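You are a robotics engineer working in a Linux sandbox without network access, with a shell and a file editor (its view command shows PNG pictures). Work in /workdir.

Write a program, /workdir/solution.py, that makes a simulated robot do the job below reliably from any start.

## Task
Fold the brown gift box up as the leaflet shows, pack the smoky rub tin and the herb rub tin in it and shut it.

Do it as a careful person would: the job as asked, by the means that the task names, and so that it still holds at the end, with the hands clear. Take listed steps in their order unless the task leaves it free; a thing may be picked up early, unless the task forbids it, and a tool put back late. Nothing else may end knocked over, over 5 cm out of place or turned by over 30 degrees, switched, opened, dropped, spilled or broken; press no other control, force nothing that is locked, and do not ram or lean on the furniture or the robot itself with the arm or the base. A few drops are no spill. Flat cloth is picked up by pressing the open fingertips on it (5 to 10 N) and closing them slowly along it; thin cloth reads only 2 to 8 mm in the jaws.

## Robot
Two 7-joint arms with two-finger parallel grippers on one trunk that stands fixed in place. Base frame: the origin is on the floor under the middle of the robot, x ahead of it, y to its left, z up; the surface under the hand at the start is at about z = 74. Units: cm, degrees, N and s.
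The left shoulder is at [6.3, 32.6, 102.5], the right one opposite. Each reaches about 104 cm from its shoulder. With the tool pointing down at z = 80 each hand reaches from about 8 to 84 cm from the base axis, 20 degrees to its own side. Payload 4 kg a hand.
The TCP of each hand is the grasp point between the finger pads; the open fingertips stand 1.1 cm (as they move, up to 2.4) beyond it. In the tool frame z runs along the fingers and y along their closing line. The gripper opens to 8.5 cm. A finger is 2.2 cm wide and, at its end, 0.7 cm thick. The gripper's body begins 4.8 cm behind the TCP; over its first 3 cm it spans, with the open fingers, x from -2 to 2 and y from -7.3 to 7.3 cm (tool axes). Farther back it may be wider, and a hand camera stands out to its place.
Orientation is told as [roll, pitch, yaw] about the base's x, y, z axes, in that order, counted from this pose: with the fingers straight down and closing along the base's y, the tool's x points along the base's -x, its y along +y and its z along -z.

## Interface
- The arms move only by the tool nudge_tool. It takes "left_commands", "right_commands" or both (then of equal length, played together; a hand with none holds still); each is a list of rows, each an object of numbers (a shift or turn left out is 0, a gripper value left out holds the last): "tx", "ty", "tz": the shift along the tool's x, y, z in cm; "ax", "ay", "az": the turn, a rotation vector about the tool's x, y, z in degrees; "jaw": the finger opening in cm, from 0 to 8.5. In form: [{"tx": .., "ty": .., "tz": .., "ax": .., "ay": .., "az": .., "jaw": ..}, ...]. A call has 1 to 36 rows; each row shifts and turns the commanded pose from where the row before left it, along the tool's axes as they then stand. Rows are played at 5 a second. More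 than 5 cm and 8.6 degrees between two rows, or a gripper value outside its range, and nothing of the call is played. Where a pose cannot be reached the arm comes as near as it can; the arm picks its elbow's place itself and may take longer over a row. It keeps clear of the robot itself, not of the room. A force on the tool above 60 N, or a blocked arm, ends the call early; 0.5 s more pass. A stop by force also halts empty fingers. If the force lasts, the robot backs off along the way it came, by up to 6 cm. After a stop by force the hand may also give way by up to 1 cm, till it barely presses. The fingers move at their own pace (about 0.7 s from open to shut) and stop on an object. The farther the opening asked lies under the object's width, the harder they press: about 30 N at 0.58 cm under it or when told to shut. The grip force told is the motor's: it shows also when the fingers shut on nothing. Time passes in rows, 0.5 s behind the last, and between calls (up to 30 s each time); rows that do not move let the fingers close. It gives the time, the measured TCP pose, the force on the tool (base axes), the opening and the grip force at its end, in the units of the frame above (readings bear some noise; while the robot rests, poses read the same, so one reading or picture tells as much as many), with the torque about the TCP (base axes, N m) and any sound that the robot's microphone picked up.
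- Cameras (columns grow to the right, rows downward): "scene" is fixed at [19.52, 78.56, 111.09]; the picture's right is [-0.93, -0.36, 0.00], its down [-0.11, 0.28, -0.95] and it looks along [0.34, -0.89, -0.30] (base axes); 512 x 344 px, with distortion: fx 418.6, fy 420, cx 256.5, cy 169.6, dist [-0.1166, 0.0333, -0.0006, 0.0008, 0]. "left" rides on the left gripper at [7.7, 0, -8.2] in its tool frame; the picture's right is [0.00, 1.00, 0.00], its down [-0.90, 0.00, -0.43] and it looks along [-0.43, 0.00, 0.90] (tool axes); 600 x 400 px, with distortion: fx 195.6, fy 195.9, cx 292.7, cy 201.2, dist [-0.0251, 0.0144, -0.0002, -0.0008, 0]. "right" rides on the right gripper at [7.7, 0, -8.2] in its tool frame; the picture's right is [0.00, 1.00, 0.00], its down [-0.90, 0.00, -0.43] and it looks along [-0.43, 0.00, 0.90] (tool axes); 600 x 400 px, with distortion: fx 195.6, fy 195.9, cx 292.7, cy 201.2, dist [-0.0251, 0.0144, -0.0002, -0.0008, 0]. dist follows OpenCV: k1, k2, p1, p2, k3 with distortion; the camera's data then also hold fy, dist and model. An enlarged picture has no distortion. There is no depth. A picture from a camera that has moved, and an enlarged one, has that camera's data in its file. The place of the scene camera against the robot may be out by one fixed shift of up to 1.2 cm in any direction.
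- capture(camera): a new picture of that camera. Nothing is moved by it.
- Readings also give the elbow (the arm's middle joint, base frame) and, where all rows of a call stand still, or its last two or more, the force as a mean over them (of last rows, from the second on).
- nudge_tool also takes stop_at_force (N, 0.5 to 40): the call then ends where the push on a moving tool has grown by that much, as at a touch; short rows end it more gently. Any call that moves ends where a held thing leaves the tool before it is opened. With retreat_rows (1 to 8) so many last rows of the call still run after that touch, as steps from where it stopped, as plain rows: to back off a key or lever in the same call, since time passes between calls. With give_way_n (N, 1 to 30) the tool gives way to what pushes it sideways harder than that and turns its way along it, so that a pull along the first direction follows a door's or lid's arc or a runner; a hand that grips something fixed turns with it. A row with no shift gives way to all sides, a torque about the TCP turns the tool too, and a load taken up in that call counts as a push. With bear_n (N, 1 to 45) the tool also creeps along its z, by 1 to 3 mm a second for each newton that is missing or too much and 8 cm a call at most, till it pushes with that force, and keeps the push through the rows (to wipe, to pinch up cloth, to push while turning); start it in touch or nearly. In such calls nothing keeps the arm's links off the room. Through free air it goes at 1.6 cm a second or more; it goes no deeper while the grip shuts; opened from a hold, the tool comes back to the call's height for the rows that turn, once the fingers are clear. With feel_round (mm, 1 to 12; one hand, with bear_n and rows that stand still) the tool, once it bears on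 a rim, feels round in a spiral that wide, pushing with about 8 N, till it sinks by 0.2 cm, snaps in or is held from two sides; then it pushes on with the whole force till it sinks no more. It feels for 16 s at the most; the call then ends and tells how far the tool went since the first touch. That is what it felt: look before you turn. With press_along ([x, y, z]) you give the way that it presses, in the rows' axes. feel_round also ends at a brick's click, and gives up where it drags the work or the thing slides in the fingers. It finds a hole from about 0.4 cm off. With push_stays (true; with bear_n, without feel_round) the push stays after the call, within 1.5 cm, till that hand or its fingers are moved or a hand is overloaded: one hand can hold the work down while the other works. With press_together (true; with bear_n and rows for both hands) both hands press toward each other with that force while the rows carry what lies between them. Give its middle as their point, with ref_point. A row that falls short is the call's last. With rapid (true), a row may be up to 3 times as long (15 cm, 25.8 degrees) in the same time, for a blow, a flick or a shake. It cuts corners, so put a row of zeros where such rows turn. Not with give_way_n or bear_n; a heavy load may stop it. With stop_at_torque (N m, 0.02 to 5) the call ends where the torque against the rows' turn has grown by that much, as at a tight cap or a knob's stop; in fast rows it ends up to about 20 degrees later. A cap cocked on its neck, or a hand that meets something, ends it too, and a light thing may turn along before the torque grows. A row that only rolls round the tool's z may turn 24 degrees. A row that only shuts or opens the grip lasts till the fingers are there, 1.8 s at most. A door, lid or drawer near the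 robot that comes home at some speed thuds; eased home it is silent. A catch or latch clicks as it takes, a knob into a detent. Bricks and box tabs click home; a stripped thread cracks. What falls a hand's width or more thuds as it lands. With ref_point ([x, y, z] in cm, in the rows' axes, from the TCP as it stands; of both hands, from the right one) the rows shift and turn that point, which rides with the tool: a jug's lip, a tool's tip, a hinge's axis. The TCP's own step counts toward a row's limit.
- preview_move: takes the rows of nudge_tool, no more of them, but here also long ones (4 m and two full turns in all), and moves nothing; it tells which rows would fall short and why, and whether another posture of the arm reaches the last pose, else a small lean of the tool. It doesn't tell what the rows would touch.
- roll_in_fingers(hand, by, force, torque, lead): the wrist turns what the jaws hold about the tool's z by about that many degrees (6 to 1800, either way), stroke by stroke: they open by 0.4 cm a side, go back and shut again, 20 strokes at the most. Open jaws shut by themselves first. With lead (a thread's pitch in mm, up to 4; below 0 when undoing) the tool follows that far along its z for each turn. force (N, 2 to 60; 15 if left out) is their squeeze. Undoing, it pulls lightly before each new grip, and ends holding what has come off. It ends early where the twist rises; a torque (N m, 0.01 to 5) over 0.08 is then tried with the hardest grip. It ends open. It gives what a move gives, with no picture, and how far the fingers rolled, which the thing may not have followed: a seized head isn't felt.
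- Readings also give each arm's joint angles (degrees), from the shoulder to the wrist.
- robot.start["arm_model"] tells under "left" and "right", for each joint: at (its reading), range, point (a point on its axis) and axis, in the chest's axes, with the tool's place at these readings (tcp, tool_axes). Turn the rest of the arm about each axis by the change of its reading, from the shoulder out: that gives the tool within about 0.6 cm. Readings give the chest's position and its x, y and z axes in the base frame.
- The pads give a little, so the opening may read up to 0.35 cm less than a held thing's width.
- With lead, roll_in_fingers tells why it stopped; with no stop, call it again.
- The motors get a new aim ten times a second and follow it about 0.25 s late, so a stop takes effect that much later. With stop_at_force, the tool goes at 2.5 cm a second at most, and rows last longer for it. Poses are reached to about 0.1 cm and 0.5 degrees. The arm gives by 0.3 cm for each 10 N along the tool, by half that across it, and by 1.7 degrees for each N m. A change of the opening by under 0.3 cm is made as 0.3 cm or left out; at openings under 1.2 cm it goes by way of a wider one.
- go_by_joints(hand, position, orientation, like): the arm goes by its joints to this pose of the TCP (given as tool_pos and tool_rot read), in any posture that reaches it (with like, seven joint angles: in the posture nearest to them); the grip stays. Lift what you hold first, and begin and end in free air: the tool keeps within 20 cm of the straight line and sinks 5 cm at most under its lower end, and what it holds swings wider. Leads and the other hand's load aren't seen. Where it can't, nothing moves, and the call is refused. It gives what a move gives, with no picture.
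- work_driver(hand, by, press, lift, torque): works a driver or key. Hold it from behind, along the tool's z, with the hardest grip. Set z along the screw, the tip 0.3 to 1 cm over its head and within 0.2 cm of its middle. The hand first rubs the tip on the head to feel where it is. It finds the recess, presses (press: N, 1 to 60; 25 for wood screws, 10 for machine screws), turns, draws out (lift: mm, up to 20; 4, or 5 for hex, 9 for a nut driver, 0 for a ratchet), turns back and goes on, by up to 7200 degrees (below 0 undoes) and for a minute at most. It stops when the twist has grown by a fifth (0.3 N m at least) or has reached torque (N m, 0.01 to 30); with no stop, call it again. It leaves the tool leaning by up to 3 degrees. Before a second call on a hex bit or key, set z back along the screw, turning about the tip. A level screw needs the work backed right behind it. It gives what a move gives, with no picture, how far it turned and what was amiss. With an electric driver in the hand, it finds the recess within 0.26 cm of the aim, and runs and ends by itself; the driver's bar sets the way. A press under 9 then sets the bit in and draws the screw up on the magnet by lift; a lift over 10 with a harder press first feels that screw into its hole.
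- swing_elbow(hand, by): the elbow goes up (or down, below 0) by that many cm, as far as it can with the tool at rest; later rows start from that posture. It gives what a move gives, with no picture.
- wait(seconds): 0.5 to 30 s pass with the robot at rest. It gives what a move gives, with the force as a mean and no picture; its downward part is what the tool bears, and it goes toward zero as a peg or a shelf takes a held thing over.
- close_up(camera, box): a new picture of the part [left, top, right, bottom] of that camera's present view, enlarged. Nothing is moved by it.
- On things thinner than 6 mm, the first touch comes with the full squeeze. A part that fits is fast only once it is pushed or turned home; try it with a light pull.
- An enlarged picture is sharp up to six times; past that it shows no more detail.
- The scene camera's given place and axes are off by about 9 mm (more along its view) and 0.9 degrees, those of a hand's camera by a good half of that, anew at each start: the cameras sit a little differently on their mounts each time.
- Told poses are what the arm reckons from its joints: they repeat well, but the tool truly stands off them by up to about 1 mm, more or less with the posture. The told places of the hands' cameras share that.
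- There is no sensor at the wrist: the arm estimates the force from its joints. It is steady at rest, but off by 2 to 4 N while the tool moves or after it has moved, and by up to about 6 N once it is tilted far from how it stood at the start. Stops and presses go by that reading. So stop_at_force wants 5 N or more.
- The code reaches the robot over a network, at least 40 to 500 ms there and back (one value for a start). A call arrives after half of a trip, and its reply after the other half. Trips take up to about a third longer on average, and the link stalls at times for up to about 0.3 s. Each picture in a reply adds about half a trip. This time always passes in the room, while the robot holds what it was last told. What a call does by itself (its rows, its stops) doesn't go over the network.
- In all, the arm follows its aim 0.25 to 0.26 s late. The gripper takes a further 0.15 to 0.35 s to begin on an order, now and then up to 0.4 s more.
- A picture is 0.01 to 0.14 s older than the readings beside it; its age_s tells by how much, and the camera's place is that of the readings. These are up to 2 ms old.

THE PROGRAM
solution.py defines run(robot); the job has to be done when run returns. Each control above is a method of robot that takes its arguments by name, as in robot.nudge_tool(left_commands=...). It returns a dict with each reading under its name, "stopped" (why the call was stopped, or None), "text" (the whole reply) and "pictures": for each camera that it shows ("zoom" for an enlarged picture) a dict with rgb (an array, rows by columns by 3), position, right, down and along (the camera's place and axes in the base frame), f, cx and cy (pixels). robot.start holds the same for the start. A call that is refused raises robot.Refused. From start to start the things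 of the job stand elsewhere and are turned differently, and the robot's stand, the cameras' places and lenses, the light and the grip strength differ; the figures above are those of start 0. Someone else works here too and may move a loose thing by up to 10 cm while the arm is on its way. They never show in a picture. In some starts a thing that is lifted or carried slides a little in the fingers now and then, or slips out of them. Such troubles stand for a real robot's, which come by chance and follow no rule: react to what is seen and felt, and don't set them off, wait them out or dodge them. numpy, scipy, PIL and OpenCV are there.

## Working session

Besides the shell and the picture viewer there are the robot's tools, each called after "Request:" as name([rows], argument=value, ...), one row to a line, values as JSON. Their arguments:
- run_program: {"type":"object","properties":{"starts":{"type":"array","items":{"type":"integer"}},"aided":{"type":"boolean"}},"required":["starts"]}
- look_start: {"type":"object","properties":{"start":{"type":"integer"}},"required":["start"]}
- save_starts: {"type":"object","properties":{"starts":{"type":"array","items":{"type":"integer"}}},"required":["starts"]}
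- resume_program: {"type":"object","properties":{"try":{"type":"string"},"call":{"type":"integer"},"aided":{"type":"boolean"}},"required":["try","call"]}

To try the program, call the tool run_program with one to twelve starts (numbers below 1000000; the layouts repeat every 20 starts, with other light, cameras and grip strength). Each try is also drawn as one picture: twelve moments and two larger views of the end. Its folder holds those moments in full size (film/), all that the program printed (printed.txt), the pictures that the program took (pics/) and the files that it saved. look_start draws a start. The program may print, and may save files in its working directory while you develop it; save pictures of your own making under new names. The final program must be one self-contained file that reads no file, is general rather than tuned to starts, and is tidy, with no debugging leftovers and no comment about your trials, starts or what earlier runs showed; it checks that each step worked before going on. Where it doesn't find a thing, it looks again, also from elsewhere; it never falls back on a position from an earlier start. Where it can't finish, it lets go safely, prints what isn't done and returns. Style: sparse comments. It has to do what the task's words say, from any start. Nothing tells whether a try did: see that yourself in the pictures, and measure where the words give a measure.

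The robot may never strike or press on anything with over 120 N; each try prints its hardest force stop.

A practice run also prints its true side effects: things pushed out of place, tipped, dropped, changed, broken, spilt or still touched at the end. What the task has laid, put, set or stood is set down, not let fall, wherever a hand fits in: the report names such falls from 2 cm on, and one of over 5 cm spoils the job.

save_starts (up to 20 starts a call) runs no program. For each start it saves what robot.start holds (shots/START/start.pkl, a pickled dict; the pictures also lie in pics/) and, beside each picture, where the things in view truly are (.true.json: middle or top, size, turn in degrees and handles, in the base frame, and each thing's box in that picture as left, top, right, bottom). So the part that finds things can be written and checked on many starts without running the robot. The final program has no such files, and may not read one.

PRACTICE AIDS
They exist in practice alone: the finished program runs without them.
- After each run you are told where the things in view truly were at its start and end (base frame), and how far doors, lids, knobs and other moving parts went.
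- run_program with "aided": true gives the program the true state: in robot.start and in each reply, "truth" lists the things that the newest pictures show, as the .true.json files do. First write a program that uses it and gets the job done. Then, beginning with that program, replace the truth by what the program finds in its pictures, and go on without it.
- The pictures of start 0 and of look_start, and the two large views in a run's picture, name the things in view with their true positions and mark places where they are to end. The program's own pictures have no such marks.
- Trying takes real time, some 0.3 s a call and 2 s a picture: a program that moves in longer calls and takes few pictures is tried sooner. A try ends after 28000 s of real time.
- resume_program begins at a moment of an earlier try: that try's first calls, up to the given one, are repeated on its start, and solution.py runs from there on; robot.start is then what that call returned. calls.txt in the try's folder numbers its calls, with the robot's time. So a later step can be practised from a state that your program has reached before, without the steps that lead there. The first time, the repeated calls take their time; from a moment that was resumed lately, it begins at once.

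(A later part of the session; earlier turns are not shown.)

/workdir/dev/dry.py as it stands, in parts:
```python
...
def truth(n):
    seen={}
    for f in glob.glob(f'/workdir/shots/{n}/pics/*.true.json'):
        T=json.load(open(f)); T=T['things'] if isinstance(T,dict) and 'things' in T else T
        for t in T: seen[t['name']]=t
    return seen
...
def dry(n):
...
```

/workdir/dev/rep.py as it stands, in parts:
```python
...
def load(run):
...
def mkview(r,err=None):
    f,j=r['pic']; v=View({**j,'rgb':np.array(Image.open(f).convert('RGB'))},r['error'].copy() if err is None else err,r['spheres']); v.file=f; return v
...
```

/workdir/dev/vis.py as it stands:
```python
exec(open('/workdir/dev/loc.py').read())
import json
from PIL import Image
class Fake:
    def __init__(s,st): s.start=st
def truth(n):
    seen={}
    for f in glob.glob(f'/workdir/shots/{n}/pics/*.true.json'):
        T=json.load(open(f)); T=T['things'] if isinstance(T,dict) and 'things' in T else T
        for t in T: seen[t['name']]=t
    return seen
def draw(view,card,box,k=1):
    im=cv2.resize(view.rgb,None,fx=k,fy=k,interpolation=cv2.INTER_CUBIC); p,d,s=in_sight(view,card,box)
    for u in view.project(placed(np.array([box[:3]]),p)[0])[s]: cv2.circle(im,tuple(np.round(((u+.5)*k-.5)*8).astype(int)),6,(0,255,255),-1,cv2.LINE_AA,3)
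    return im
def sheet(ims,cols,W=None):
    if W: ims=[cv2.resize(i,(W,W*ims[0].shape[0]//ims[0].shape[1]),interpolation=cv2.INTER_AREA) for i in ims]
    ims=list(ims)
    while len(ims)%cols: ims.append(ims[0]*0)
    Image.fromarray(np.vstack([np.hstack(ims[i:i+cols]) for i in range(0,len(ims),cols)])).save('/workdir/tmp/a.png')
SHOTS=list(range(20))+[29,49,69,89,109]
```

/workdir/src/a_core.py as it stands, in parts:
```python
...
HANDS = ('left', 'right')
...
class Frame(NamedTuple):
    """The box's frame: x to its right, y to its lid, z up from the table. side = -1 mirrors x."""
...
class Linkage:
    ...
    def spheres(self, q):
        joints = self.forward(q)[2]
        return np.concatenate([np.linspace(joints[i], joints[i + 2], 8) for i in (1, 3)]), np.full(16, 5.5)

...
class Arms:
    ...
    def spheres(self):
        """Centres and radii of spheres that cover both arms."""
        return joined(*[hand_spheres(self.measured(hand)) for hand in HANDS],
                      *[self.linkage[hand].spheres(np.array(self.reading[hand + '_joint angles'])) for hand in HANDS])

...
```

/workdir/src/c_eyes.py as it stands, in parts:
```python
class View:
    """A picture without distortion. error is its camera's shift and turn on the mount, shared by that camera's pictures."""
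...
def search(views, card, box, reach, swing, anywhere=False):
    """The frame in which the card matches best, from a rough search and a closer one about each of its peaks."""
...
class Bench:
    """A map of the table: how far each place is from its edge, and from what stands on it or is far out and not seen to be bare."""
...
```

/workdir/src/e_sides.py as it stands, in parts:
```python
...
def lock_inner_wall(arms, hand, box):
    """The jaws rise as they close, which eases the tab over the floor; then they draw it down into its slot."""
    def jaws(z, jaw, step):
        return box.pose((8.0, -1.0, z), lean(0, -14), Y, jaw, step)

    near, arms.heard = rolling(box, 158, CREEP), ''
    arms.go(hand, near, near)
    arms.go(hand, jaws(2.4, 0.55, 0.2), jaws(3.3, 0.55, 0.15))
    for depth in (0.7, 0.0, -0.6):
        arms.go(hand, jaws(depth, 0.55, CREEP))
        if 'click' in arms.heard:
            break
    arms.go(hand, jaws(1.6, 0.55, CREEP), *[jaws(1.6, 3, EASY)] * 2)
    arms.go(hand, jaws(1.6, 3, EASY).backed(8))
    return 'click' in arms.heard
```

```bash
cd /workdir && export OMP_NUM_THREADS=1 && sed -i 's/for depth in (0.7, 0.0, -0.6):/for depth in (0.0, -0.6):/' src/e_sides.py && cat src/*.py > tmp/final.py && python3 -m py_compile tmp/final.py && time python3 dev/dry.py 14 19 13 12 2>&1 | tail -30; cat src/c_eyes.py src/g_plan.py
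```

```text
Trying again: there is no room on the table to fold the box
Traceback (most recent call last):
  File "/workdir/dev/dry.py", line 65, in <module>
    for n in sys.argv[1:]: dry(int(n))
                           ~~~^^^^^^^^
  File "/workdir/dev/dry.py", line 61, in dry
    for part in job.steps(): pass
                ~~~~~~~~~^^
  File "/workdir/src/h_job.py", line 362, in steps
    self.see_to(folded('back wall', 83), self.fold_back, STANDING)
    ~~~~~~~~~~~^^^^^^^^^^^^^^^^^^^^^^^^^^^^^^^^^^^^^^^^^^^^^^^^^^^
  File "/workdir/src/h_job.py", line 117, in see_to
    step()
    ~~~~^^
  File "/workdir/src/h_job.py", line 244, in fold_back
    arms, handle = self.arms, self.plan.handle
                              ^^^^^^^^^^^^^^^^
AttributeError: 'NoneType' object has no attribute 'handle'


class View:
    """A picture without distortion. error is its camera's shift and turn on the mount, shared by that camera's pictures."""

    def __init__(self, picture, error, spheres):
        self.K = np.array([[picture['f'], 0, picture['cx']], [0, picture.get('fy', picture['f']), picture['cy']], [0, 0, 1]])
        self.size = picture['rgb'].shape[1::-1]
        maps = cv2.initUndistortRectifyMap(self.K, np.array(picture.get('dist', np.zeros(5)), float), None, self.K, self.size, cv2.CV_32FC1)
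        self.rgb = cv2.remap(picture['rgb'], *maps, cv2.INTER_CUBIC, borderMode=cv2.BORDER_REPLICATE)
        self.told_axes, self.told_place = np.array([picture[k] for k in ('right', 'down', 'along')]), np.array(picture['position'])
        self.error, self.spheres = error, spheres
        logs = np.log(cv2.GaussianBlur(self.rgb.astype(np.float32), (0, 0), 0.8) + 12)
        self.warmth, self.redness = logs[..., 0] - logs[..., 2], logs[..., 0] - logs[..., 1]
        self.lightness = logs.mean(2)
        gy, gx = np.gradient(np.dstack([self.lightness, 2 * self.warmth]), axis=(0, 1))
        self.tensor = np.dstack([(gx * gx).sum(2), (gy * gy).sum(2), (gx * gy).sum(2)])
        xx, yy, xy = self.tensor.transpose(2, 0, 1)
        self.grain = np.dstack([yy - xx, -2 * xy]) / (xx + yy + 0.05 ** 2)[..., None]

    @property
    def place(self):
        return self.told_place + self.error[:3] @ self.told_axes

    def project(self, points):
        lens = self.K @ cv2.Rodrigues(np.radians(self.error[3:]))[0] @ self.told_axes
        q = (points - self.place.astype(points.dtype)) @ lens.T.astype(points.dtype)
        return q[..., :2] / np.maximum(q[..., 2:], 1e-3)

    def sees(self, points):
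        """Which points are in the picture and not behind the robot."""
        pixels, (centres, radii) = self.project(points), self.spheres
        rays, to_centres = points - self.place, centres - self.place
        lengths = np.linalg.norm(rays, axis=1)[:, None]
        ahead = rays / lengths @ to_centres.T
        hidden = ((to_centres ** 2).sum(1) - ahead ** 2 < radii ** 2) & (ahead > 0) & (ahead < lengths) & (np.linalg.norm(to_centres, axis=1) > radii + 0.5)
        return ((pixels > 4) & (pixels < np.subtract(self.size, 5))).all(1) & ~hidden.any(1)

    def heading(self, points, directions):
        pixels = self.project(points)
        step = self.project(points + directions * 0.1) - pixels
        return pixels, step / (np.linalg.norm(step, axis=-1, keepdims=True) + 1e-9)

    def agreement(self, points, directions, blur):
        """How well edges in the picture run along these lines, from -1 to 1. Rows of lines in, rows of numbers out."""
        pixels, heading = self.heading(points.astype(np.float32), directions.astype(np.float32))
        grain = sample(cv2.GaussianBlur(self.grain, (0, 0), blur) if blur else self.grain, pixels)
        u, v = heading[..., 0], heading[..., 1]
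        return grain[..., 0] * (u * u - v * v) + grain[..., 1] * 2 * u * v

    def nearest_edges(self, points, directions, reach):
        """Where the picture's edges cross the normals of these lines: pixels, normals and weights."""
        pixels, heading = self.heading(points, directions)
        normals, steps = heading[:, ::-1] * (1, -1), np.arange(-reach, reach + 0.1, 0.25)
        tensor = sample(self.tensor, pixels[:, None] + normals[:, None] * steps[:, None])
        u, v = normals.T[..., None]
        strength = np.sqrt(np.maximum(tensor[..., 0] * u * u + tensor[..., 1] * v * v + 2 * tensor[..., 2] * u * v, 0))
        strength = ndimage.gaussian_filter1d(strength, 2, axis=1)
        best = (strength * (1 - 0.5 * (steps / reach) ** 2)).argmax(1)
        peak = strength[np.arange(len(best)), best]
        return pixels + normals * steps[best, None], normals, np.clip(peak / 0.06 - 0.3, 0, 1)


def sample(image, pixels):
    return cv2.remap(image, np.ascontiguousarray(pixels, np.float32), None, cv2.INTER_LINEAR)


def placed(frames, points, shift=True):
    """The same points in each of these frames, given as rows of x, y and yaw."""
    c, s = np.cos(np.radians(frames[:, 2:])), np.sin(np.radians(frames[:, 2:]))
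    x, y, z = points.T
    return np.stack([c * x - s * y + frames[:, :1] * shift, s * x + c * y + frames[:, 1:2] * shift, z + TABLE * shift + 0 * c], -1)


def in_sight(view, card, box):
    points, directions, seen = card.edges(box.local(view.place))
    return points, directions, seen & view.sees(placed(np.array([box[:3]]), points)[0])


def scores(views, card, box, frames, blur, most=1000, anywhere=False):
    """How well the card matches the pictures in each of these frames, which lie about the box unless it may be anywhere."""
    total, count = np.zeros(len(frames)), 0
    for view in views:
        points, directions, seen = card.edges(Z * 99) if anywhere else in_sight(view, card, box)
        chosen = np.flatnonzero(seen)[::max(1, round(seen.sum() / most))]
        if len(chosen):
            pixels = blur * view.K[0, 0] / np.linalg.norm(view.place - box.point((0, 0, 0)))
            for i in range(0, len(frames), 8000):
                part = frames[i:i + 8000].astype(np.float32)
                total[i:i + 8000] += view.agreement(placed(part, points[chosen]), placed(part, directions[chosen], False), pixels).sum(1)
            count += len(chosen)
    return total / max(count, 60)


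def around(box, reach, step, swing, turn_step):
    shifts, turns = np.arange(-reach, reach + 0.01, step), np.arange(-swing, swing + 0.01, turn_step)
    return np.stack(np.meshgrid(shifts, shifts, turns), -1).reshape(-1, 3) + box[:3]


def best_frame(views, card, box, reach=1.5, swing=6):
    for frames, blur in (((reach, 0.5, swing, 2), 0.3), ((0.4, 0.2, 2, 1), 0.12)):
        frames = around(box, *frames)
        box = Frame(*frames[scores(views, card, box, frames, blur, 200).argmax()])
    return box


def search(views, card, box, reach, swing, anywhere=False):
    """The frame in which the card matches best, from a rough search and a closer one about each of its peaks."""
    frames = around(box, reach, 1.25, swing, 5)
    rough, found = scores(views, card, box, frames, 0.65, 100, anywhere), []
    for _ in range(8):
        peak = frames[rough.argmax()]
        rough[(np.linalg.norm(frames[:, :2] - peak[:2], axis=1) < 3) & (np.abs(wrap(frames[:, 2] - peak[2])) < 12)] = -1
        found.append(best_frame(views, card, Frame(*peak)))
    return max(found, key=lambda frame: match(views, card, frame))


def match(views, card, box):
    return float(scores(views, card, box, np.array([box[:3]]), 0.08)[0])


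def evidence(views, card, box):
    """Edges that show speak for a guess and missing ones against it. Each spot of a picture counts once."""
    frame, total = np.array([box[:3]]), 0.0
    for view in views:
        points, directions, seen = in_sight(view, card, box)
        points, directions = placed(frame, points[seen]), placed(frame, directions[seen], False)
        if seen.any():
            pixels = view.project(points[0])
            crowd = spatial.cKDTree(pixels).query_ball_point(pixels, 1.8, return_length=True)
            total += ((view.agreement(points, directions, 0.6)[0] - 0.25) / crowd).sum()
    return total


def scan(views, folds, box, name, low, high):
    """The angle at which a crease matches the pictures best. It takes some evidence to leave the one that is guessed."""
    angles = [folds[name], *np.arange(low, high + 1, 4)]
    return max(angles, key=lambda angle: evidence(views, Card({**folds, name: angle}), box) - min(abs(angle - folds[name]) / 8, 4))


def fit(views, box, folds, names=(), errors=(), reaches=(3, 2, 1.5)):
    """Fits the box's frame to the pictures' edges, and with it the named folds and the cameras' errors, in place."""
    for reach in reaches:
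        card, frame, pairs = Card(folds), np.array([box[:3]]), []
        for view in views:
            points, directions, seen = in_sight(view, card, box)
            if seen.any():
                found = view.nearest_edges(placed(frame, points[seen])[0], placed(frame, directions[seen], False)[0], reach)
                pairs.append((view, seen, (points - card.points)[seen], *found))
        start = np.concatenate([box[:3], [folds[name] for name in names], *errors])
        usual = np.r_[start[:3 + len(names)], np.zeros(6 * len(errors))]
        firmness = np.r_[1, 1, 0.5, [0.2] * len(names), [3] * 6 * len(errors)]

        def misses(values):
            folds.update(zip(names, values[3:]))
            for error, new in zip(errors, values[3 + len(names):].reshape(-1, 6)):
                error[:] = new
            points = (Card(folds) if names else card).points
            gaps = [((view.project(placed(values[None, :3], points[seen] + face)[0]) - pixels) * normals).sum(1) * weights
                    for view, seen, face, pixels, normals, weights in pairs]
            gaps = np.concatenate([*gaps, []])
            return np.r_[gaps / np.hypot(1, gaps / 1.5), (values - usual) * firmness]

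        values = optimize.least_squares(misses, start, max_nfev=10).x
        misses(values)
        box = Frame(*values[:3])
    return box


def close(a, b, distance, swing):
    return math.dist(a[:2], b[:2]) < distance and abs(wrap(a.yaw - b.yaw)) < swing


def locate(views, box, before, outcomes):
    """The box's frame and folds after a step that has left the folds as before or as in one of the outcomes, and how well they match."""
    found, aim = [], outcomes[0]
    names = [name for name in PANELS if name in aim or name in before and name in ('front wall', 'back wall', 'lid')]
    for reach in (0, 12):
        for outcome in [*outcomes, {}] if aim else [{}]:
            folds = {**dict.fromkeys(aim, 0), **before, **outcome}
            frame = search(views, Card(folds), box, reach, 40) if reach else best_frame(views, Card(folds), box)
            for name in names:
                ends = folds[name], aim.get(name, folds[name]), before.get(name, 0)
                folds[name] = scan(views, folds, frame, name, min(ends) - 12, max(ends) + 12)
            frame = fit(views, frame, folds, names)
            found.append((evidence(views, Card(folds), frame) + 3 * (outcome is aim), frame, folds))
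        _, frame, folds = max(found, key=lambda one: one[0])
        quality = match(views, Card(folds), frame)
        if quality > 0.42:
            break
    return frame, folds, quality


def grid(low, high, step, z):
    x, y = np.mgrid[low[0]:high[0]:step, low[1]:high[1]:step]
    return np.dstack([x, y, np.full_like(x, z)])


def from_above(view, points, *images):
    """What the view shows at a grid of points, and where it shows them."""
    pixels = view.project(points)
    seen = view.sees(points[::3, ::3].reshape(-1, 3)).reshape(points[::3, ::3].shape[:2])
    return seen.repeat(3, 0).repeat(3, 1)[:points.shape[0], :points.shape[1]], *[sample(image, pixels) for image in images]


def label_in(view, name, low, high, step, z):
    """The best likeness of a tin's lid, a coloured disc in a bare rim: its score and place."""
    points = grid(np.subtract(low, 3), np.add(high, 3), step, z)
    colour = view.redness - 0.33 if name == 'smoky' else np.minimum(-view.redness, view.warmth - view.redness)
    seen, colour = from_above(view, points, colour)
    x, y = np.mgrid[-round(3 / step):round(3 / step) + 1, -round(3 / step):round(3 / step) + 1] * step
    radius, sector = np.hypot(x, y), np.arctan2(y, x) // (math.pi / 3) % 6
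    mean = lambda image, mask: cv2.filter2D(image.astype(np.float32), -1, (mask / mask.sum()).astype(np.float32), borderType=cv2.BORDER_CONSTANT)
    disc, rim = (radius > 1.2) & (radius < 2.05), (radius > 2.15) & (radius < 2.55)
    steps = np.array([mean(colour, disc & (sector == i)) - mean(colour, rim & (sector == i)) for i in range(6)])
    score = (steps.min(0) + steps.mean(0)) / 2 * (mean(seen, radius < 2.6) > 0.9) * (mean(colour, radius < 2) > 0.03)
    best = np.unravel_index(score.argmax(), score.shape)
    return float(score[best]), points[best]


def find_tin(views, name, near=(50, -8), reach=(38, 62), floor=TABLE):
    found = [(*label_in(view, name, np.subtract(near, reach), np.add(near, reach), 0.2, floor + TIN_HEIGHT), view) for view in views]
    score, place, view = max(found, key=lambda one: one[0])
    return label_in(view, name, place[:2] - 0.6, place[:2] + 0.6, 0.08, place[2])[1] if score > 0.09 else None


def adjoining(seed, mask):
    """The part of a mask that is joined to the seed by more than a thin link."""
    return ndimage.binary_propagation(seed, mask=ndimage.binary_opening(mask | seed, iterations=3)) & mask


class Bench:
    """A map of the table: how far each place is from its edge, and from what stands on it or is far out and not seen to be bare."""
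    LOW, HIGH, STEP = (5, -80), (110, 70), 0.5

    def __init__(self, views, box):
        points = grid(self.LOW, self.HIGH, self.STEP, TABLE)
        local = (points - box.point((0, 0, 0))) @ turn(Z, box.yaw)
        blank = np.any([within(outline, local.reshape(-1, 3)) for _, outline in PANELS.values()], 0).reshape(points.shape[:2])
        blank = ndimage.binary_dilation(blank, iterations=3)
        near, ayes, noes = ndimage.binary_dilation(blank, iterations=8) & ~blank, 0, 0
        for view in views:
            seen, warmth, redness, rgb = from_above(view, points, view.warmth, view.redness, view.rgb)
            if (seen & near).sum() > 100:
                wood = seen & (warmth > 0.5 * np.percentile(warmth[seen & near], 70)) & (redness > 0.05)
                wood = adjoining(blank, wood)
                ayes, noes = ayes + wood, noes + (seen & ~wood & (rgb.max(2) < 245))
        cells = np.argwhere(adjoining(blank, (ayes >= 2) & (ayes > noes) & ~blank))[:, ::-1].astype(np.int32)
        top = cv2.fillConvexPoly(np.zeros(blank.shape, np.uint8), cv2.convexHull(cells), 1) > 0
        unknown = (top | (points[..., 0] > 58)) & (ayes <= noes) & ~blank
        standing = ndimage.binary_dilation(ndimage.binary_opening(unknown, iterations=8), iterations=8, mask=unknown)
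        self.points = points
        self.inside = (ndimage.distance_transform_edt(np.pad(top, 1))[1:-1, 1:-1] - ndimage.distance_transform_edt(~top)) * self.STEP
        self.clear = ndimage.distance_transform_edt(~(standing | (points[..., 0] < 14))) * self.STEP

    def at(self, field, points):
        cells = np.round((np.asarray(points)[..., :2] - self.LOW) / self.STEP).astype(int)
        return field[np.clip(cells[..., 0], 0, field.shape[0] - 1), np.clip(cells[..., 1], 0, field.shape[1] - 1)]


def at_side(hand, folds):
    return {f'{hand} {name}': angle for name, angle in folds.items()}


STANDING = {'front wall': 66, 'back wall': 91, 'lid': -29, 'left back ear': -45, 'right back ear': -45}
EARS_IN = {'back ear': 94, 'front ear': 94}
LOCKED = {'outer wall': 90, 'wall top': 82, 'inner wall': 98, 'front ear': 90, 'back ear': 90}
SPRUNG = {'outer wall': 51, 'wall top': 42, 'inner wall': 58}, {'outer wall': 48}
TRAY = {'front wall': 90, 'back wall': 90, 'lid': -27, **at_side('left', LOCKED), **at_side('right', LOCKED)}


class Plan(NamedTuple):
    """Who lifts the front wall and how, and the places to which the blank is carried for its back wall, sides and lid."""
    handle: Handle
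    bearing: float
    camera: int
    back: Frame
    sides: Frame
    closing: Frame
    closer: str
    swept: np.ndarray


def stretch(arms, hand, poses):
    """By how much these poses are too far from the shoulder or too near to it."""
    shoulder = arms.linkage[hand].forward(Linkage.EASY_POSTURE)[2][1]
    reach = np.linalg.norm([pose.tcp - pose.R[:, 2] * 31 - shoulder for pose in poses], axis=1)
    return max(0, reach.max() - 67, 31 - reach.min())


def free_frames(bench, card, frames):
    """In which frames the floor lies on the table and the card is clear of what else stands there."""
    return ((bench.at(bench.inside, placed(frames, PANELS['floor'][1])).min(1) > 1)
            & (bench.at(bench.clear, placed(frames, card.points[::3])).min(1) > 1.5))


def station(bench, card, wish, strain):
    """The free frame near the one wished for in which the arms work with ease."""
    frames = around(wish, 26, 2, 0, 1)
    frames = frames[free_frames(bench, card, frames)]
    away = np.hypot(frames[:, 0] - wish.x, (frames[:, 1] - wish.y) / 2)
    best = math.inf, None
    for i in np.argsort(away):
        if away[i] < best[0]:
            best = min(best, (away[i] + 3 * strain(Frame(*frames[i])), Frame(*frames[i])), key=lambda one: one[0])
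    return best


def route(bench, card, start, end):
    """Frames from start to end, moved aside wherever the card would sweep over something."""
    swing = wrap(end.yaw - start.yaw)
    n = math.ceil(max(abs(swing) / 8, math.dist(start[:2], end[:2]) / 2.5, 1))
    frames, aside = [start], np.zeros(2)
    for t in np.arange(1, n) / n:
        straight = Frame(start.x + (end.x - start.x) * t, start.y + (end.y - start.y) * t, start.yaw + swing * t)
        near = around(straight, 12, 1, 0, 1)
        near = near[free_frames(bench, card, near)]
        if len(near):
            shifts = near[:, :2] - straight[:2]
            aside = shifts[(np.linalg.norm(shifts, axis=1) + np.linalg.norm(shifts - aside, axis=1) / 2).argmin()]
        frames.append(Frame(straight.x + aside[0], straight.y + aside[1], straight.yaw))
    return frames + [end]


def aside(hand, box, jaw=0.0):
    return Pose(np.array([44, np.clip(box.y - SIDE[hand] * 34, -55, 52), TABLE + 26]), turn(Z, -SIDE[hand] * 90) @ DOWN, jaw)


def plan_lift(arms, hand, frames, tried):
    """How this hand takes the front wall, and how the other one keeps out of its way. What has been tried counts for less."""
    box, own, other, plans = frames[0], arms.linkage[hand], arms.linkage[OTHER[hand]], []
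    for camera in (X, -X):
        handle = Handle(hand, camera, 2.5 * SIDE[hand])
        poses = [edge_pusher(box, handle, 0, -1.2, 3), handle.pose(box, 85, 4.0)]
        room = own.room([*poses, *[handle.pose(frame, 74) for frame in frames[::2]]])
        fingers, arm = joined(*map(hand_spheres, poses)), own.spheres(own.solve(poses[0])[0])
        for bearing, side in itertools.product(range(-90, 91, 15), (1, -1)):
            holder = anchor(box, handle, bearing, side, 0)
            gap = clearance(hand_spheres(holder), fingers)
            if gap > 0.5 and room > 3:
                q, other_room = other.solve(holder)
                arm_gap = math.inf
                for pose in (holder, *[blend(holder.but(Z * 13), aside(OTHER[hand], box), t) for t in (0, 0.3, 0.6)]):
                    q, spheres = other.solve(pose, q)[0], hand_spheres(pose)
                    arm_gap = min(arm_gap, clearance(other.spheres(q), joined(arm, fingers)), clearance(spheres, arm), 8 + clearance(spheres, fingers))
                if arm_gap > 2 and other_room > 3:
                    ease = min(room, other_room, 20) + 6 * min(gap, 3) + min(arm_gap, 16)
                    alike = sum((one, other_side) == (hand, side) and abs(angle - bearing) < 30 for one, angle, other_side in tried)
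                    plans.append((ease - 10 * alike, handle, bearing, side))
    return max(plans, key=lambda one: one[0], default=(-math.inf, None, 0, 0))


def plan_parking(arms, bench, tins, swept):
    """New places for the tins that lie where the card will sweep or are awkward to reach; None if there is no room."""
    places = bench.points[::2, ::2].reshape(-1, 3)
    places = places[(bench.at(bench.inside, places) > 4.5) & (bench.at(bench.clear, places) > 8)]
    distance = spatial.cKDTree(swept[:, :2]).query
    places, parking = places[distance(places[:, :2])[0] > 6.5], {}
    for name, place in tins.items():
        hand = tin_hand(tins, name)
        strain = lambda spot: stretch(arms, hand, [Tongs(hand).pose(spot, height) for height in (0, 13)])
        if distance(place[:2])[0] < 5.5 or strain(place) > 3:
            others = [parking.get(other, tins[other]) for other in tins if other != name]
            for near in places[np.argsort(np.linalg.norm(places - place, axis=1))]:
                if all(math.dist(near[:2], other[:2]) > 11 for other in others) and strain(near) == 0:
                    parking[name] = near
                    break
            else:
                return None
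    return parking


def tin_hand(tins, name):
    return 'left' if tins[name][1] >= max(place[1] for place in tins.values()) else 'right'


def tongs_for(arms, hand, *places):
    """Upright jaws, unless the arm needs them tilted to reach these places."""
    strain = lambda tongs: max(3, stretch(arms, hand, [tongs.pose(place, height) for place in places for height in (0, 13)]))
    return min((Tongs(hand, tilt) for tilt in (0, 12, -12, 24, -24)), key=strain)


def make_plan(arms, bench, box, tins, tried):
    flat, standing, tray = Card({'front wall': 70}), Card(STANDING), Card(TRAY)

    def back_strain(hand, frame):
        handle, crank = Handle(hand, X, 2.5 * SIDE[hand]), frame.of(OTHER[hand])
        return (stretch(arms, hand, [handle.pose(frame, angle) for angle in (28, 135)])
                + stretch(arms, OTHER[hand], [lid_reach(crank).backed(12), lid_grip(crank, 3, 162, 98), lid_grip(crank, 3, 90, 70).backed(9)]))

    def side_strain(frame):
        return sum(stretch(arms, hand, [wedge(frame.of(hand), 24, 1), rolling(frame.of(hand), 150), over_lid(frame.of(hand), -27),
                                        side_holder(OTHER[hand]).pose(frame.of(OTHER[hand]), 76)]) for hand in HANDS)

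    def lid_strain(hand, frame):
        return (stretch(arms, hand, [lid_corner(frame.of(hand), -12), tuck_grip(frame.of(hand), 58, 28), tucking(frame.of(OTHER[hand]), 67, 113)])
                + stretch(arms, OTHER[hand], [backstop(frame.of(OTHER[hand]), 0, FAST)]))

    closings = [(*station(bench, tray, Frame(46, -21 * SIDE[hand], 270 + 45 * SIDE[hand]), lambda f: lid_strain(hand, f)), hand) for hand in HANDS]
    _, closing, closer = min(closings, key=lambda one: one[0] - SIDE[one[2]])
    plans = []
    for shift in (0, 5, 10, 15):
        side_cost, sides = station(bench, standing, Frame(48, -2 - shift, 270), side_strain)
        for hand in HANDS:
            back_cost, back = station(bench, flat, Frame(44, -4 * SIDE[hand] - shift, 270 + 78 * SIDE[hand]), lambda f: back_strain(hand, f))
            if not (back and sides and closing):
                continue
            to_back, to_sides = route(bench, flat, box, back), route(bench, standing, back, sides)
            lanes = np.concatenate([grid(low, high, 2, 0).reshape(-1, 3) for low, high in (((-37, -8), (37, 6)), ((-16, 6), (17, 17)))])
            swept = [placed(np.array(frames)[:, :3], points[::2]).reshape(-1, 3)
                     for frames, points in (([box], Card({}).points), (to_back, flat.points), (to_sides, standing.points), ([sides], lanes))]
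            swept = np.concatenate(swept)
            parking = plan_parking(arms, bench, tins, swept)
            ease, handle, bearing, camera = plan_lift(arms, hand, to_back + to_sides, tried)
            if handle and parking is not None:
                cost = side_cost + back_cost + shift / 2 + 4 * len(parking) + abs(wrap(back.yaw - box.yaw)) / 10 - ease
                plans.append((cost, Plan(handle, bearing, camera, back, sides, closing, closer, swept)))
    if not plans:
        raise Failed('there is no room on the table to fold the box')
    return min(plans, key=lambda one: one[0])[1]
real	0m0.982s
user	0m0.902s
sys	0m0.063s
```

```bash
cd /workdir && cat dev/dry.py; cat tmp/b3.py
```

```text
"""Kinematic dry run of the whole job with ideal outcomes: room between the arms, to the joints' limits and to the card."""
import sys,glob,pickle,json,os,collections; os.chdir('/workdir/tmp')
for _f in sorted(glob.glob('/workdir/src/*.py')): exec(compile(open(_f).read(),_f,'exec'))
def truth(n):
    seen={}
    for f in glob.glob(f'/workdir/shots/{n}/pics/*.true.json'):
        T=json.load(open(f)); T=T['things'] if isinstance(T,dict) and 'things' in T else T
        for t in T: seen[t['name']]=t
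    return seen
class Robot:
    class Refused(Exception): pass
    def __init__(s,st):
        s.start=st; s.L={h:Linkage(st['arm_model'][h],st['chest position']) for h in HANDS}; s.q={h:np.array(st[h+'_joint angles']) for h in HANDS}
        s.P={h:(np.array(st[h+'_tool_pos']),Rotation.from_euler('xyz',st[h+'_tool_rot'],degrees=True).as_matrix()@DOWN) for h in HANDS}; s.jaw=dict.fromkeys(HANDS,8.5); s.t=0; s.worst={}; s.job=None; s.swings=0
    def pose(s,h): p,R=s.P[h]; return Pose(p+R[:,2]*finger_length(s.jaw[h]),R,s.jaw[h])
    def reply(s):
        r={'t':s.t,'stopped':None,'heard':'click'}
        for h in HANDS:
            r[h+'_tool_pos']=s.P[h][0]; r[h+'_tool_rot']=Rotation.from_matrix(s.P[h][1]@DOWN).as_euler('xyz',degrees=True); r[h+'_grip_width']=s.jaw[h]; r[h+'_ft_force']=[0,0,30]; r[h+'_grasp_force']=0; r[h+'_joint angles']=s.q[h]
        return r
    def where(s):
        f=sys._getframe(2); names=[]
        while f:
            if f.f_code.co_name not in ('go','move','<lambda>','<genexpr>','see_to','nudge_tool','<listcomp>'): names.append(f.f_code.co_name)
            f=f.f_back
        return '<'.join(names[:2]) if names[0] in ('travel','rise','swing') else names[0]
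    def bad(s,k,v,lim):
        if v<lim and v<s.worst.get(k,99): s.worst[k]=round(float(v),1)
    def nudge_tool(s,left_commands=None,right_commands=None,**k):
        C={h:c for h,c in zip(HANDS,(left_commands,right_commands)) if c}; w=s.where(); n=len(next(iter(C.values())))
        for i in range(n):
            for h,c in C.items():
                r=c[i]; p,R=s.P[h]; s.P[h]=p+R@[r['tx'],r['ty'],r['tz']],R@Rotation.from_rotvec([r['ax'],r['ay'],r['az']],degrees=True).as_matrix(); s.jaw[h]=r.get('jaw',s.jaw[h])
                assert np.linalg.norm([r['tx'],r['ty'],r['tz']])<=5 and np.linalg.norm([r['ax'],r['ay'],r['az']])<=8.6
                s.q[h],room=s.L[h].solve(s.pose(h),s.q[h]); q=s.q[h]; lim=s.L[h].limits; j=np.minimum(q-lim[:,0],lim[:,1]-q).argmin()
                s.bad(f'{w} {h[0]}q{j+1 if room>-100 else "far"}',min(q[j]-lim[j,0],lim[j,1]-q[j]) if room>-100 else -99,-14 if j in (0,2,4) else -3)
            if i%2==0 or i==n-1:
                A={h:s.L[h].spheres(s.q[h]) for h in HANDS}; Hh={h:hand_spheres(s.pose(h)) for h in HANDS}
                s.bad(w+' ARM',min(clearance(joined(A['left'],Hh['left']),A['right']),clearance(A['left'],Hh['right'])),2); s.bad(w+' HAND',clearance(Hh['left'],Hh['right']),1.0 if 'travel' in w else 0.3)
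                if w.startswith(('travel','rise')) and s.job.box:
                    key=(s.job.box,str(s.job.folds))
                    if getattr(s,'key',0)!=key: s.key=key; s.pts=placed(np.array([s.job.box[:3]]),Card(s.job.folds).points)[0]
                    for h in C: s.bad(w+' CARD',clearance(Hh[h],(s.pts,np.zeros(len(s.pts)))),0.7)
        s.t+=n*.2+.7; return s.reply()
    def wait(s,seconds): s.t+=seconds; return s.reply()
    def go_by_joints(s,hand,position,orientation,like):
        s.P[hand]=np.array(position),Rotation.from_euler('xyz',orientation,degrees=True).as_matrix()@DOWN; s.q[hand]=s.L[hand].solve(s.pose(hand),np.array(like))[0]; s.t+=8; s.swings+=1; return s.reply()
class Blind:
    def sees(s,p): return [False]
def dry(n):
    global locate,find_tin,best_frame,match,holds_tin
    st=pickle.load(open(f'/workdir/shots/{n}/start.pkl','rb')); T=truth(n); b=T['brown gift box']; b=Frame(*b['centre'][:2],b['yaw']); r=Robot(st); job=r.job=Job(r)
    bench=Bench([View(st['pictures'][h],np.zeros(6),job.arms.spheres()) for h in HANDS],b)
    def survey():
        job.box,job.bench,job.views=b,bench,[Blind()]; t=np.clip(b.point((0,5,0)),(36,-25,0),(58,25,TABLE)); job.eyes.look_again(t,1); job.eyes.look(t)
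    job.survey=survey; job.eyes.view=lambda *a:Blind(); job.check_grip=lambda h:None
    locate=lambda v,box,be,ex:(box,{**be,**ex[0]},1); best_frame=lambda v,c,b,*a:b; match=lambda *a:1; holds_tin=lambda *a:True
    find_tin=lambda v,name,*a:job.tins[name]*(1,1,0)+(0,0,TABLE+2.4) if name in job.tins else np.array(T[name+' rub tin']['centre'])+(0,0,1.2)
    job.let_go=lambda:None
    try:
        for part in job.steps(): pass
    except Failed as e: print('FAILED',part,e)
    p=job.plan; print(n,f'{r.t:.0f}s sw{r.swings}',p and (p.handle.hand[0],*[np.round(f[:2]).astype(int).tolist() for f in p[3:6]],p.closer[0]),', '.join(f'{k} {v}' for k,v in r.worst.items()),flush=True)
if __name__=='__main__':
    for n in sys.argv[1:]: dry(int(n))
exec(open('/workdir/dev/rep.py').read())
import pickle
from multiprocessing import Pool
C,lay=pickle.load(open('/workdir/tmp/surveys.pk','rb'))
class Rb: start=pickle.load(open('/workdir/shots/19/start.pkl','rb'))
def one(run):
    R,T=C[run]; V=[mkview(r) for r in R]; T=Frame(*T); b=Bench(V,T); tr(R[5]); tins={n:tin_at(n)+(0,0,1.2) for n in TINS}; arms=Arms(Rb); t=time.process_time()
    try: p=_plan(arms,b,T,tins,[])
    except Failed: return run+' FAILED'
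    pk=plan_parking(arms,b,tins,p.swept); n=int(run[-3:])%20; s=''
    if n in lay:
        L=Frame(*lay[n]['centre'][:2],lay[n]['yaw']); edge=np.array([L.point((x,-9.65,0)) for x in np.arange(-21,21.1,1)])
        pts=np.concatenate([placed(np.array([f[:3] for f in route(b,c,f0,f1)[1:]]),c.points).reshape(-1,3) for c,f0,f1 in ((Card({'front wall':70}),T,p.back),(Card(STANDING),p.back,p.sides))])
        q=np.array([L.local(x) for x in pts[::3]]); q=q[np.abs(q[:,0])<22]; s=f'gap {(-9.65-q[:,1]).min():.1f}'
    return ' '.join(map(str,[run[-3:],p.handle.hand[0],p.bearing,*[np.round(f[:2]).astype(int) for f in p[3:6]],p.closer[0],{k[0]:np.round(v[:2]).astype(int).tolist() for k,v in pk.items()},s,f'{time.process_time()-t:.0f}s']))
cv2.setNumThreads(1)
with Pool(2) as p: print(*p.map(one,sorted(C,key=lambda k:int(k[-3:])%20),1),sep='\n')
```

```bash
cd /workdir && export OMP_NUM_THREADS=1 && grep -n "def mkview" -A8 dev/rep.py; cat > tmp/dry2.py <<'EOF'
import sys,pickle
src=open('/workdir/dev/dry.py').read()
src=src.replace("bench=Bench([View(st['pictures'][h],np.zeros(6),job.arms.spheres()) for h in HANDS],b)","run=[k for k in C if int(k[-3:])%20==n][0]; bench=Bench([mkview(r) for r in C[run][0]],Frame(*C[run][1]))")
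rep=open('/workdir/dev/rep.py').read()
import re
pre,post=src.split("def truth(n):",1)
exec(pre)
exec(re.search(r'def mkview.*?(?=\ndef |\n[a-zA-Z_])',rep,re.S).group(0))
C,lay=pickle.load(open('/workdir/tmp/surveys.pk','rb'))
exec("def truth(n):"+post)
EOF
time python3 tmp/dry2.py 14 19 13 12 2>&1 | tail
```

```text
16:def mkview(r,err=None):
17-    f,j=r['pic']; v=View({**j,'rgb':np.array(Image.open(f).convert('RGB'))},r['error'].copy() if err is None else err,r['spheres']); v.file=f; return v
18-def tr(r):
19-    TRUTH.clear(); TRUTH.update(r['truth']); return true_frame(),true_folds()
20-def crop(view,card,box,k=3,half=(110,80),at=(0,3,4)):
21-    im=draw(view,card,box,k); u=view.project(box.point(at)[None])[0]; x=int(np.clip(u[0]-half[0],0,600-2*half[0])); y=int(np.clip(u[1]-half[1],0,400-2*half[1]))
22-    return im[y*k:(y+2*half[1])*k,x*k:(x+2*half[0])*k]
Traceback (most recent call last):
  File "/workdir/tmp/dry2.py", line 10, in <module>
    exec("def truth(n):"+post)
    ~~~~^^^^^^^^^^^^^^^^^^^^^^
  File "<string>", line 62, in <module>
  File "<string>", line 50, in dry
  File "<string>", line 2, in mkview
NameError: name 'Image' is not defined. Did you mean: 'ndimage'?
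real	0m0.616s
user	0m0.533s
sys	0m0.064s
```

```bash
cd /workdir && export OMP_NUM_THREADS=1 && sed -i '1a from PIL import Image' tmp/dry2.py && time python3 tmp/dry2.py 14 19 13 12 2>&1 | tail; cat src/*.py > solution.py; python3 -m py_compile solution.py; rm -rf __pycache__
```

```text
14 848s sw13 ('r', [44, -4], [48, -2], [46, 21], 'l') travel<lift_front ARM -1.7, lift_front_wall ARM -1.5, fold_ear lq7 -4.3
19 818s sw11 ('l', [44, 4], [48, -2], [46, -21], 'r') travel<lift_front ARM -1.2, lift_front_wall ARM -0.8, travel<fold_ear lq7 -5.6, fold_ear lq7 -6.6
13 800s sw9 ('l', [40, 4], [48, -2], [46, 17], 'l') rise<travel lq6 -3.7, travel<fold_tuck lq6 -4.2
12 804s sw13 ('r', [44, -14], [50, -12], [46, -21], 'r') raise_side lq7 -3.7
real	0m35.376s
user	0m34.171s
sys	0m0.162s
```

Request:
run_program(starts=[180,181,182,183,185,187,193,194,195,198,199,192], aided=false)

```text
start 180: the program ran to its end; ended at 888 s after 377 calls; force stops 0; side effects: none; picture: runs/041_start180/film.png
truly, at the start (base frame, cm): brown gift box middle [44.9, 11.0, 74.1], turned -150.0 degrees; smoky rub tin middle [43.3, 28.3, 75.2], turned 111.0 degrees; brown gift box inside top [45.1, 10.7, 74.3], turned -150.0 degrees; herb rub tin middle [43.3, -27.6, 75.2], turned -75.0 degrees; brown gift box left front ear middle [49.9, 22.9, 74.1], turned to -0.0 degrees (shut 90.0, open 0.0); brown gift box left wall top middle [57.2, 18.1, 74.1], turned to -0.0 degrees (shut 90.0, open 0.0); brown gift box left inner wall middle [59.8, 19.6, 74.1], turned to -0.0 degrees (shut 90.0, open 0.0); brown gift box left outer wall middle [54.5, 16.6, 74.1], turned to -0.0 degrees (shut 90.0, open 0.0); brown gift box right lid wing middle [44.8, -7.1, 74.1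], turned to 0.0 degrees (shut 90.0, open 0.0); brown gift box front wall middle [41.0, 17.9, 74.1], turned to 0.0 degrees (shut 90.0, open 0.0); brown gift box right back ear middle [39.9, -0.8, 74.1], turned to 0.0 degrees (shut 90.0, open 0.0); brown gift box tuck flap middle [56.4, -8.9, 74.1], turned to -0.0 degrees (shut 90.0, open 0.0); brown gift box lid middle [52.7, -2.5, 74.1], turned to -0.0 degrees (shut 90.0, open 0.0); brown gift box left back ear middle [57.7, 9.4, 74.1], turned to 0.0 degrees (shut 90.0, open 0.0); brown gift box back wall middle [48.9, 4.2, 74.1], turned to -0.0 degrees (shut 90.0, open 0.0); brown gift box right wall top middle [32.6, 3.9, 74.1], turned to -0.0 degrees (shut 90.0, open 0.0)
truly, at the end (base frame, cm): brown gift box middle [45.5, -21.1, 74.1], turned -44.0 degrees; brown gift box right wall top middle [51.3, -26.7, 79.7], turned to 84.2 degrees (shut 90.0, open 0.0); brown gift box right lid wing middle [50.8, -26.1, 77.4], turned to 88.9 degrees (shut 90.0, open 0.0); brown gift box right outer wall middle [51.6, -26.9, 76.9], turned to 89.5 degrees (shut 90.0, open 0.0); brown gift box right inner wall middle [51.0, -26.4, 77.0], turned to 95.0 degrees (shut 90.0, open 0.0); brown gift box lid middle [45.5, -21.1, 79.4], turned to 91.3 degrees (shut 90.0, open 0.0); brown gift box front wall middle [41.9, -24.9, 76.9], turned to 89.1 degrees (shut 90.0, open 0.0); brown gift box tuck flap middle [42.1, -24.7, 76.8], turned to 88.2 degrees (shut 90.0, open 0.0); brown gift box left wall top middle [39.7, -15.6, 79.7], turned to 83.5 degrees (shut 90.0, open 0.0); brown gift box left lid wing middle [40.3, -16.1, 77.4], turned to 88.9 degrees (shut 90.0, open 0.0); brown gift box back wall middle [49.0, -17.4,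 76.9], turned to 91.3 degrees (shut 90.0, open 0.0); brown gift box left outer wall middle [39.5, -15.4, 76.9], turned to 89.5 degrees (shut 90.0, open 0.0); brown gift box left inner wall middle [40.0, -15.8, 77.1], turned to 95.7 degrees (shut 90.0, open 0.0); gift box leaflet middle [87.5, 0.6, 87.3], turned -93.0 degrees
truly, parts that move: brown gift box left front ear turns from 90 (shut) to 0 (open) degrees: -0 at the start, -0.1 to 159.8 on the way, 89.4 at the end; brown gift box left wall top turns from 90 (shut) to 0 (open) degrees: -0 at the start, -0 to 98.9 on the way, 83.5 at the end; brown gift box left inner wall turns from 90 (shut) to 0 (open) degrees: -0 at the start, -0 to 108.4 on the way, 95.7 at the end; brown gift box left outer wall turns from 90 (shut) to 0 (open) degrees: -0 at the start, -0 to 90.5 on the way, 89.5 at the end; brown gift box right lid wing turns from 90 (shut) to 0 (open) degrees: 0 at the start, 0 to 172 on the way, 88.9 at the end; brown gift box front wall turns from 90 (shut) to 0 (open) degrees: 0 at the start, 0 to 123.2 on the way, 89.1 at the end; brown gift box right back ear turns from 90 (shut) to 0 (open) degrees: 0 at the start, -78.8 to 161.5 on the way, 89.5 at the end; brown gift box tuck flap turns from 90 (shut) to 0 (open) degrees: -0 at the start, -11.4 to 112.4 on the way, 88.2 at the end

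start 181: the program ran to its end; ended at 960 s after 376 calls; force stops 0; side effects: none; picture: runs/041_start181/film.png
truly, at the start (base frame, cm): brown gift box middle [50.9, 0.1, 74.1], turned -139.0 degrees; smoky rub tin middle [49.8, 33.4, 75.2], turned -150.0 degrees; brown gift box inside top [51.1, -0.2, 74.3], turned -139.0 degrees; herb rub tin middle [55.4, -31.5, 75.2], turned -103.0 degrees; brown gift box right lid wing middle [54.4, -17.8, 74.1], turned to 0.0 degrees (shut 90.0, open 0.0); brown gift box right back ear middle [48.3, -12.5, 74.1], turned to 0.0 degrees (shut 90.0, open 0.0); brown gift box left front ear middle [53.4, 12.7, 74.1], turned to -0.0 degrees (shut 90.0, open 0.0); brown gift box right inner wall middle [38.0, -11.3, 74.1], turned to -0.0 degrees (shut 90.0, open 0.0); brown gift box right wall top middle [40.2, -9.3, 74.1], turned to -0.0 degrees (shut 90.0, open 0.0); brown gift box lid middle [61.2, -11.6, 74.1], turned to -0.0 degrees (shut 90.0, open 0.0); brown gift box right outer wall middle [42.6, -7.2, 74.1], turned to -0.0 degrees (shut 90.0, open 0.0); brown gift box tuck flap middle [66.1, -17.2, 74.1], turned to -0.0 degrees (shut 90.0, open 0.0); brown gift box back wall middle [56.1, -5.8, 74.1], turned to -0.0 degrees (shut 90.0, open 0.0); brown gift box front wall middle [45.7, 6.0, 74.1], turned to 0.0 degrees (shut 90.0, open 0.0); brown gift box left wall top middle [61.5, 9.5, 74.1], turned to -0.0 degrees (shut 90.0, open 0.0); brown gift box left outer wall middle [59.2, 7.4, 74.1], turned to -0.0 degrees (shut 90.0, open 0.0)
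truly, at the end (base frame, cm): brown gift box right wall top middle [51.6, -26.4, 79.7], turned to 81.2 degrees (shut 90.0, open 0.0); brown gift box right lid wing middle [51.1, -25.8, 77.4], turned to 89.3 degrees (shut 90.0, open 0.0); brown gift box right inner wall middle [51.3, -26.1, 77.1], turned to 97.9 degrees (shut 90.0, open 0.0); brown gift box right outer wall middle [51.8, -26.6, 76.9], turned to 89.6 degrees (shut 90.0, open 0.0); brown gift box lid middle [45.7, -20.9, 79.4], turned to 91.4 degrees (shut 90.0, open 0.0); brown gift box front wall middle [42.2, -24.7, 76.9], turned to 89.2 degrees (shut 90.0, open 0.0); brown gift box tuck flap middle [42.4, -24.5, 76.8], turned to 88.1 degrees (shut 90.0, open 0.0); brown gift box left wall top middle [39.9, -15.4, 79.7], turned to 82.3 degrees (shut 90.0, open 0.0); brown gift box left lid wing middle [40.5, -15.9, 77.4], turned to 88.9 degrees (shut 90.0, open 0.0); brown gift box back wall middle [49.2, -17.2, 76.9], turned to 91.3 degrees (shut 90.0, open 0.0); brown gift box left inner wall middle [40.1, -15.7, 77.1], turned to 96.9 degrees (shut 90.0, open 0.0); brown gift box left outer wall middle [39.6, -15.2, 76.9], turned to 89.5 degrees (shut 90.0, open 0.0); gift box leaflet middle [88.8, -4.0, 87.3], turned -91.0 degrees
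truly, parts that move: brown gift box right lid wing turns from 90 (shut) to 0 (open) degrees: 0 at the start, 0 to 172 on the way, 89.3 at the end; brown gift box right back ear turns from 90 (shut) to 0 (open) degrees: 0 at the start, -78.8 to 155.3 on the way, 89.5 at the end; brown gift box left front ear turns from 90 (shut) to 0 (open) degrees: -0 at the start, -0.1 to 157.5 on the way, 89.4 at the end; brown gift box right inner wall turns from 90 (shut) to 0 (open) degrees: -0 at the start, -0 to 110.3 on the way, 97.9 at the end; brown gift box right wall top turns from 90 (shut) to 0 (open) degrees: -0 at the start, -0 to 91.2 on the way, 81.2 at the end; brown gift box lid turns from 90 (shut) to 0 (open) degrees: -0 at the start, -66.1 to 91.4 on the way, 91.4 at the end; brown gift box right outer wall turns from 90 (shut) to 0 (open) degrees: -0 at the start, -0 to 90.3 on the way, 89.6 at the end; brown gift box tuck flap turns from 90 (shut) to 0 (open) degrees: -0 at the start, -5 to 112.6 on the way, 88.1 at the end

start 182: the program ran to its end; ended at 953 s after 385 calls; force stops 0; side effects: none; picture: runs/041_start182/film.png
truly, at the start (base frame, cm): brown gift box middle [44.8, -7.0, 74.1], turned -148.0 degrees; smoky rub tin middle [38.1, 10.9, 75.2], turned 70.0 degrees; brown gift box inside top [45.0, -7.3, 74.3], turned -148.0 degrees; herb rub tin middle [54.9, -48.1, 75.2], turned 149.0 degrees; brown gift box left front ear middle [49.3, 5.1, 74.1], turned to -0.0 degrees (shut 90.0, open 0.0); brown gift box front wall middle [40.6, -0.3, 74.1], turned to 0.0 degrees (shut 90.0, open 0.0); brown gift box left outer wall middle [54.2, -1.0, 74.1], turned to -0.0 degrees (shut 90.0, open 0.0); brown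 gift box left wall top middle [56.8, 0.6, 74.1], turned to -0.0 degrees (shut 90.0, open 0.0); brown gift box left inner wall middle [59.3, 2.2, 74.1], turned to -0.0 degrees (shut 90.0, open 0.0); brown gift box left back ear middle [57.6, -8.1, 74.1], turned to 0.0 degrees (shut 90.0, open 0.0); brown gift box right front ear middle [32.0, -5.9, 74.1], turned to -0.0 degrees (shut 90.0, open 0.0); brown gift box back wall middle [49.0, -13.7, 74.1], turned to -0.0 degrees (shut 90.0, open 0.0); brown gift box right outer wall middle [35.4, -12.9, 74.1], turned to -0.0 degrees (shut 90.0, open 0.0); brown gift box right wall top middle [32.8, -14.6, 74.1], turned to -0.0 degrees (shut 90.0, open 0.0); brown gift box right back ear middle [40.3, -19.0, 74.1], turned to 0.0 degrees (shut 90.0, open 0.0); brown gift box right lid wing middle [45.4, -25.1, 74.1], turned to 0.0 degrees (shut 90.0, open 0.0)
truly, at the end (base frame, cm): brown gift box right wall top middle [51.7, -26.0, 79.7], turned to 86.8 degrees (shut 90.0, open 0.0); brown gift box right lid wing middle [51.2, -25.4, 77.4], turned to 88.9 degrees (shut 90.0, open 0.0); brown gift box right outer wall middle [52.0, -26.2, 76.9], turned to 89.5 degrees (shut 90.0, open 0.0); brown gift box right inner wall middle [51.5, -25.7, 77.0], turned to 92.4 degrees (shut 90.0, open 0.0); brown gift box lid middle [46.0, -20.4, 79.4], turned to 91.4 degrees (shut 90.0, open 0.0); brown gift box front wall middle [42.3, -24.2, 76.9], turned to 89.2 degrees (shut 90.0, open 0.0); brown gift box tuck flap middle [42.6, -23.9, 76.8], turned to 88.2 degrees (shut 90.0, open 0.0); brown gift box left wall top middle [40.1, -14.9, 79.7], turned to 83.9 degrees (shut 90.0, open 0.0); brown gift box left lid wing middle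 [40.8, -15.4, 77.4], turned to 88.9 degrees (shut 90.0, open 0.0); brown gift box back wall middle [49.5, -16.7, 76.9], turned to 91.3 degrees (shut 90.0, open 0.0); brown gift box left outer wall middle [39.9, -14.6, 76.9], turned to 89.5 degrees (shut 90.0, open 0.0); brown gift box left inner wall middle [40.4, -15.1, 77.1], turned to 95.3 degrees (shut 90.0, open 0.0)
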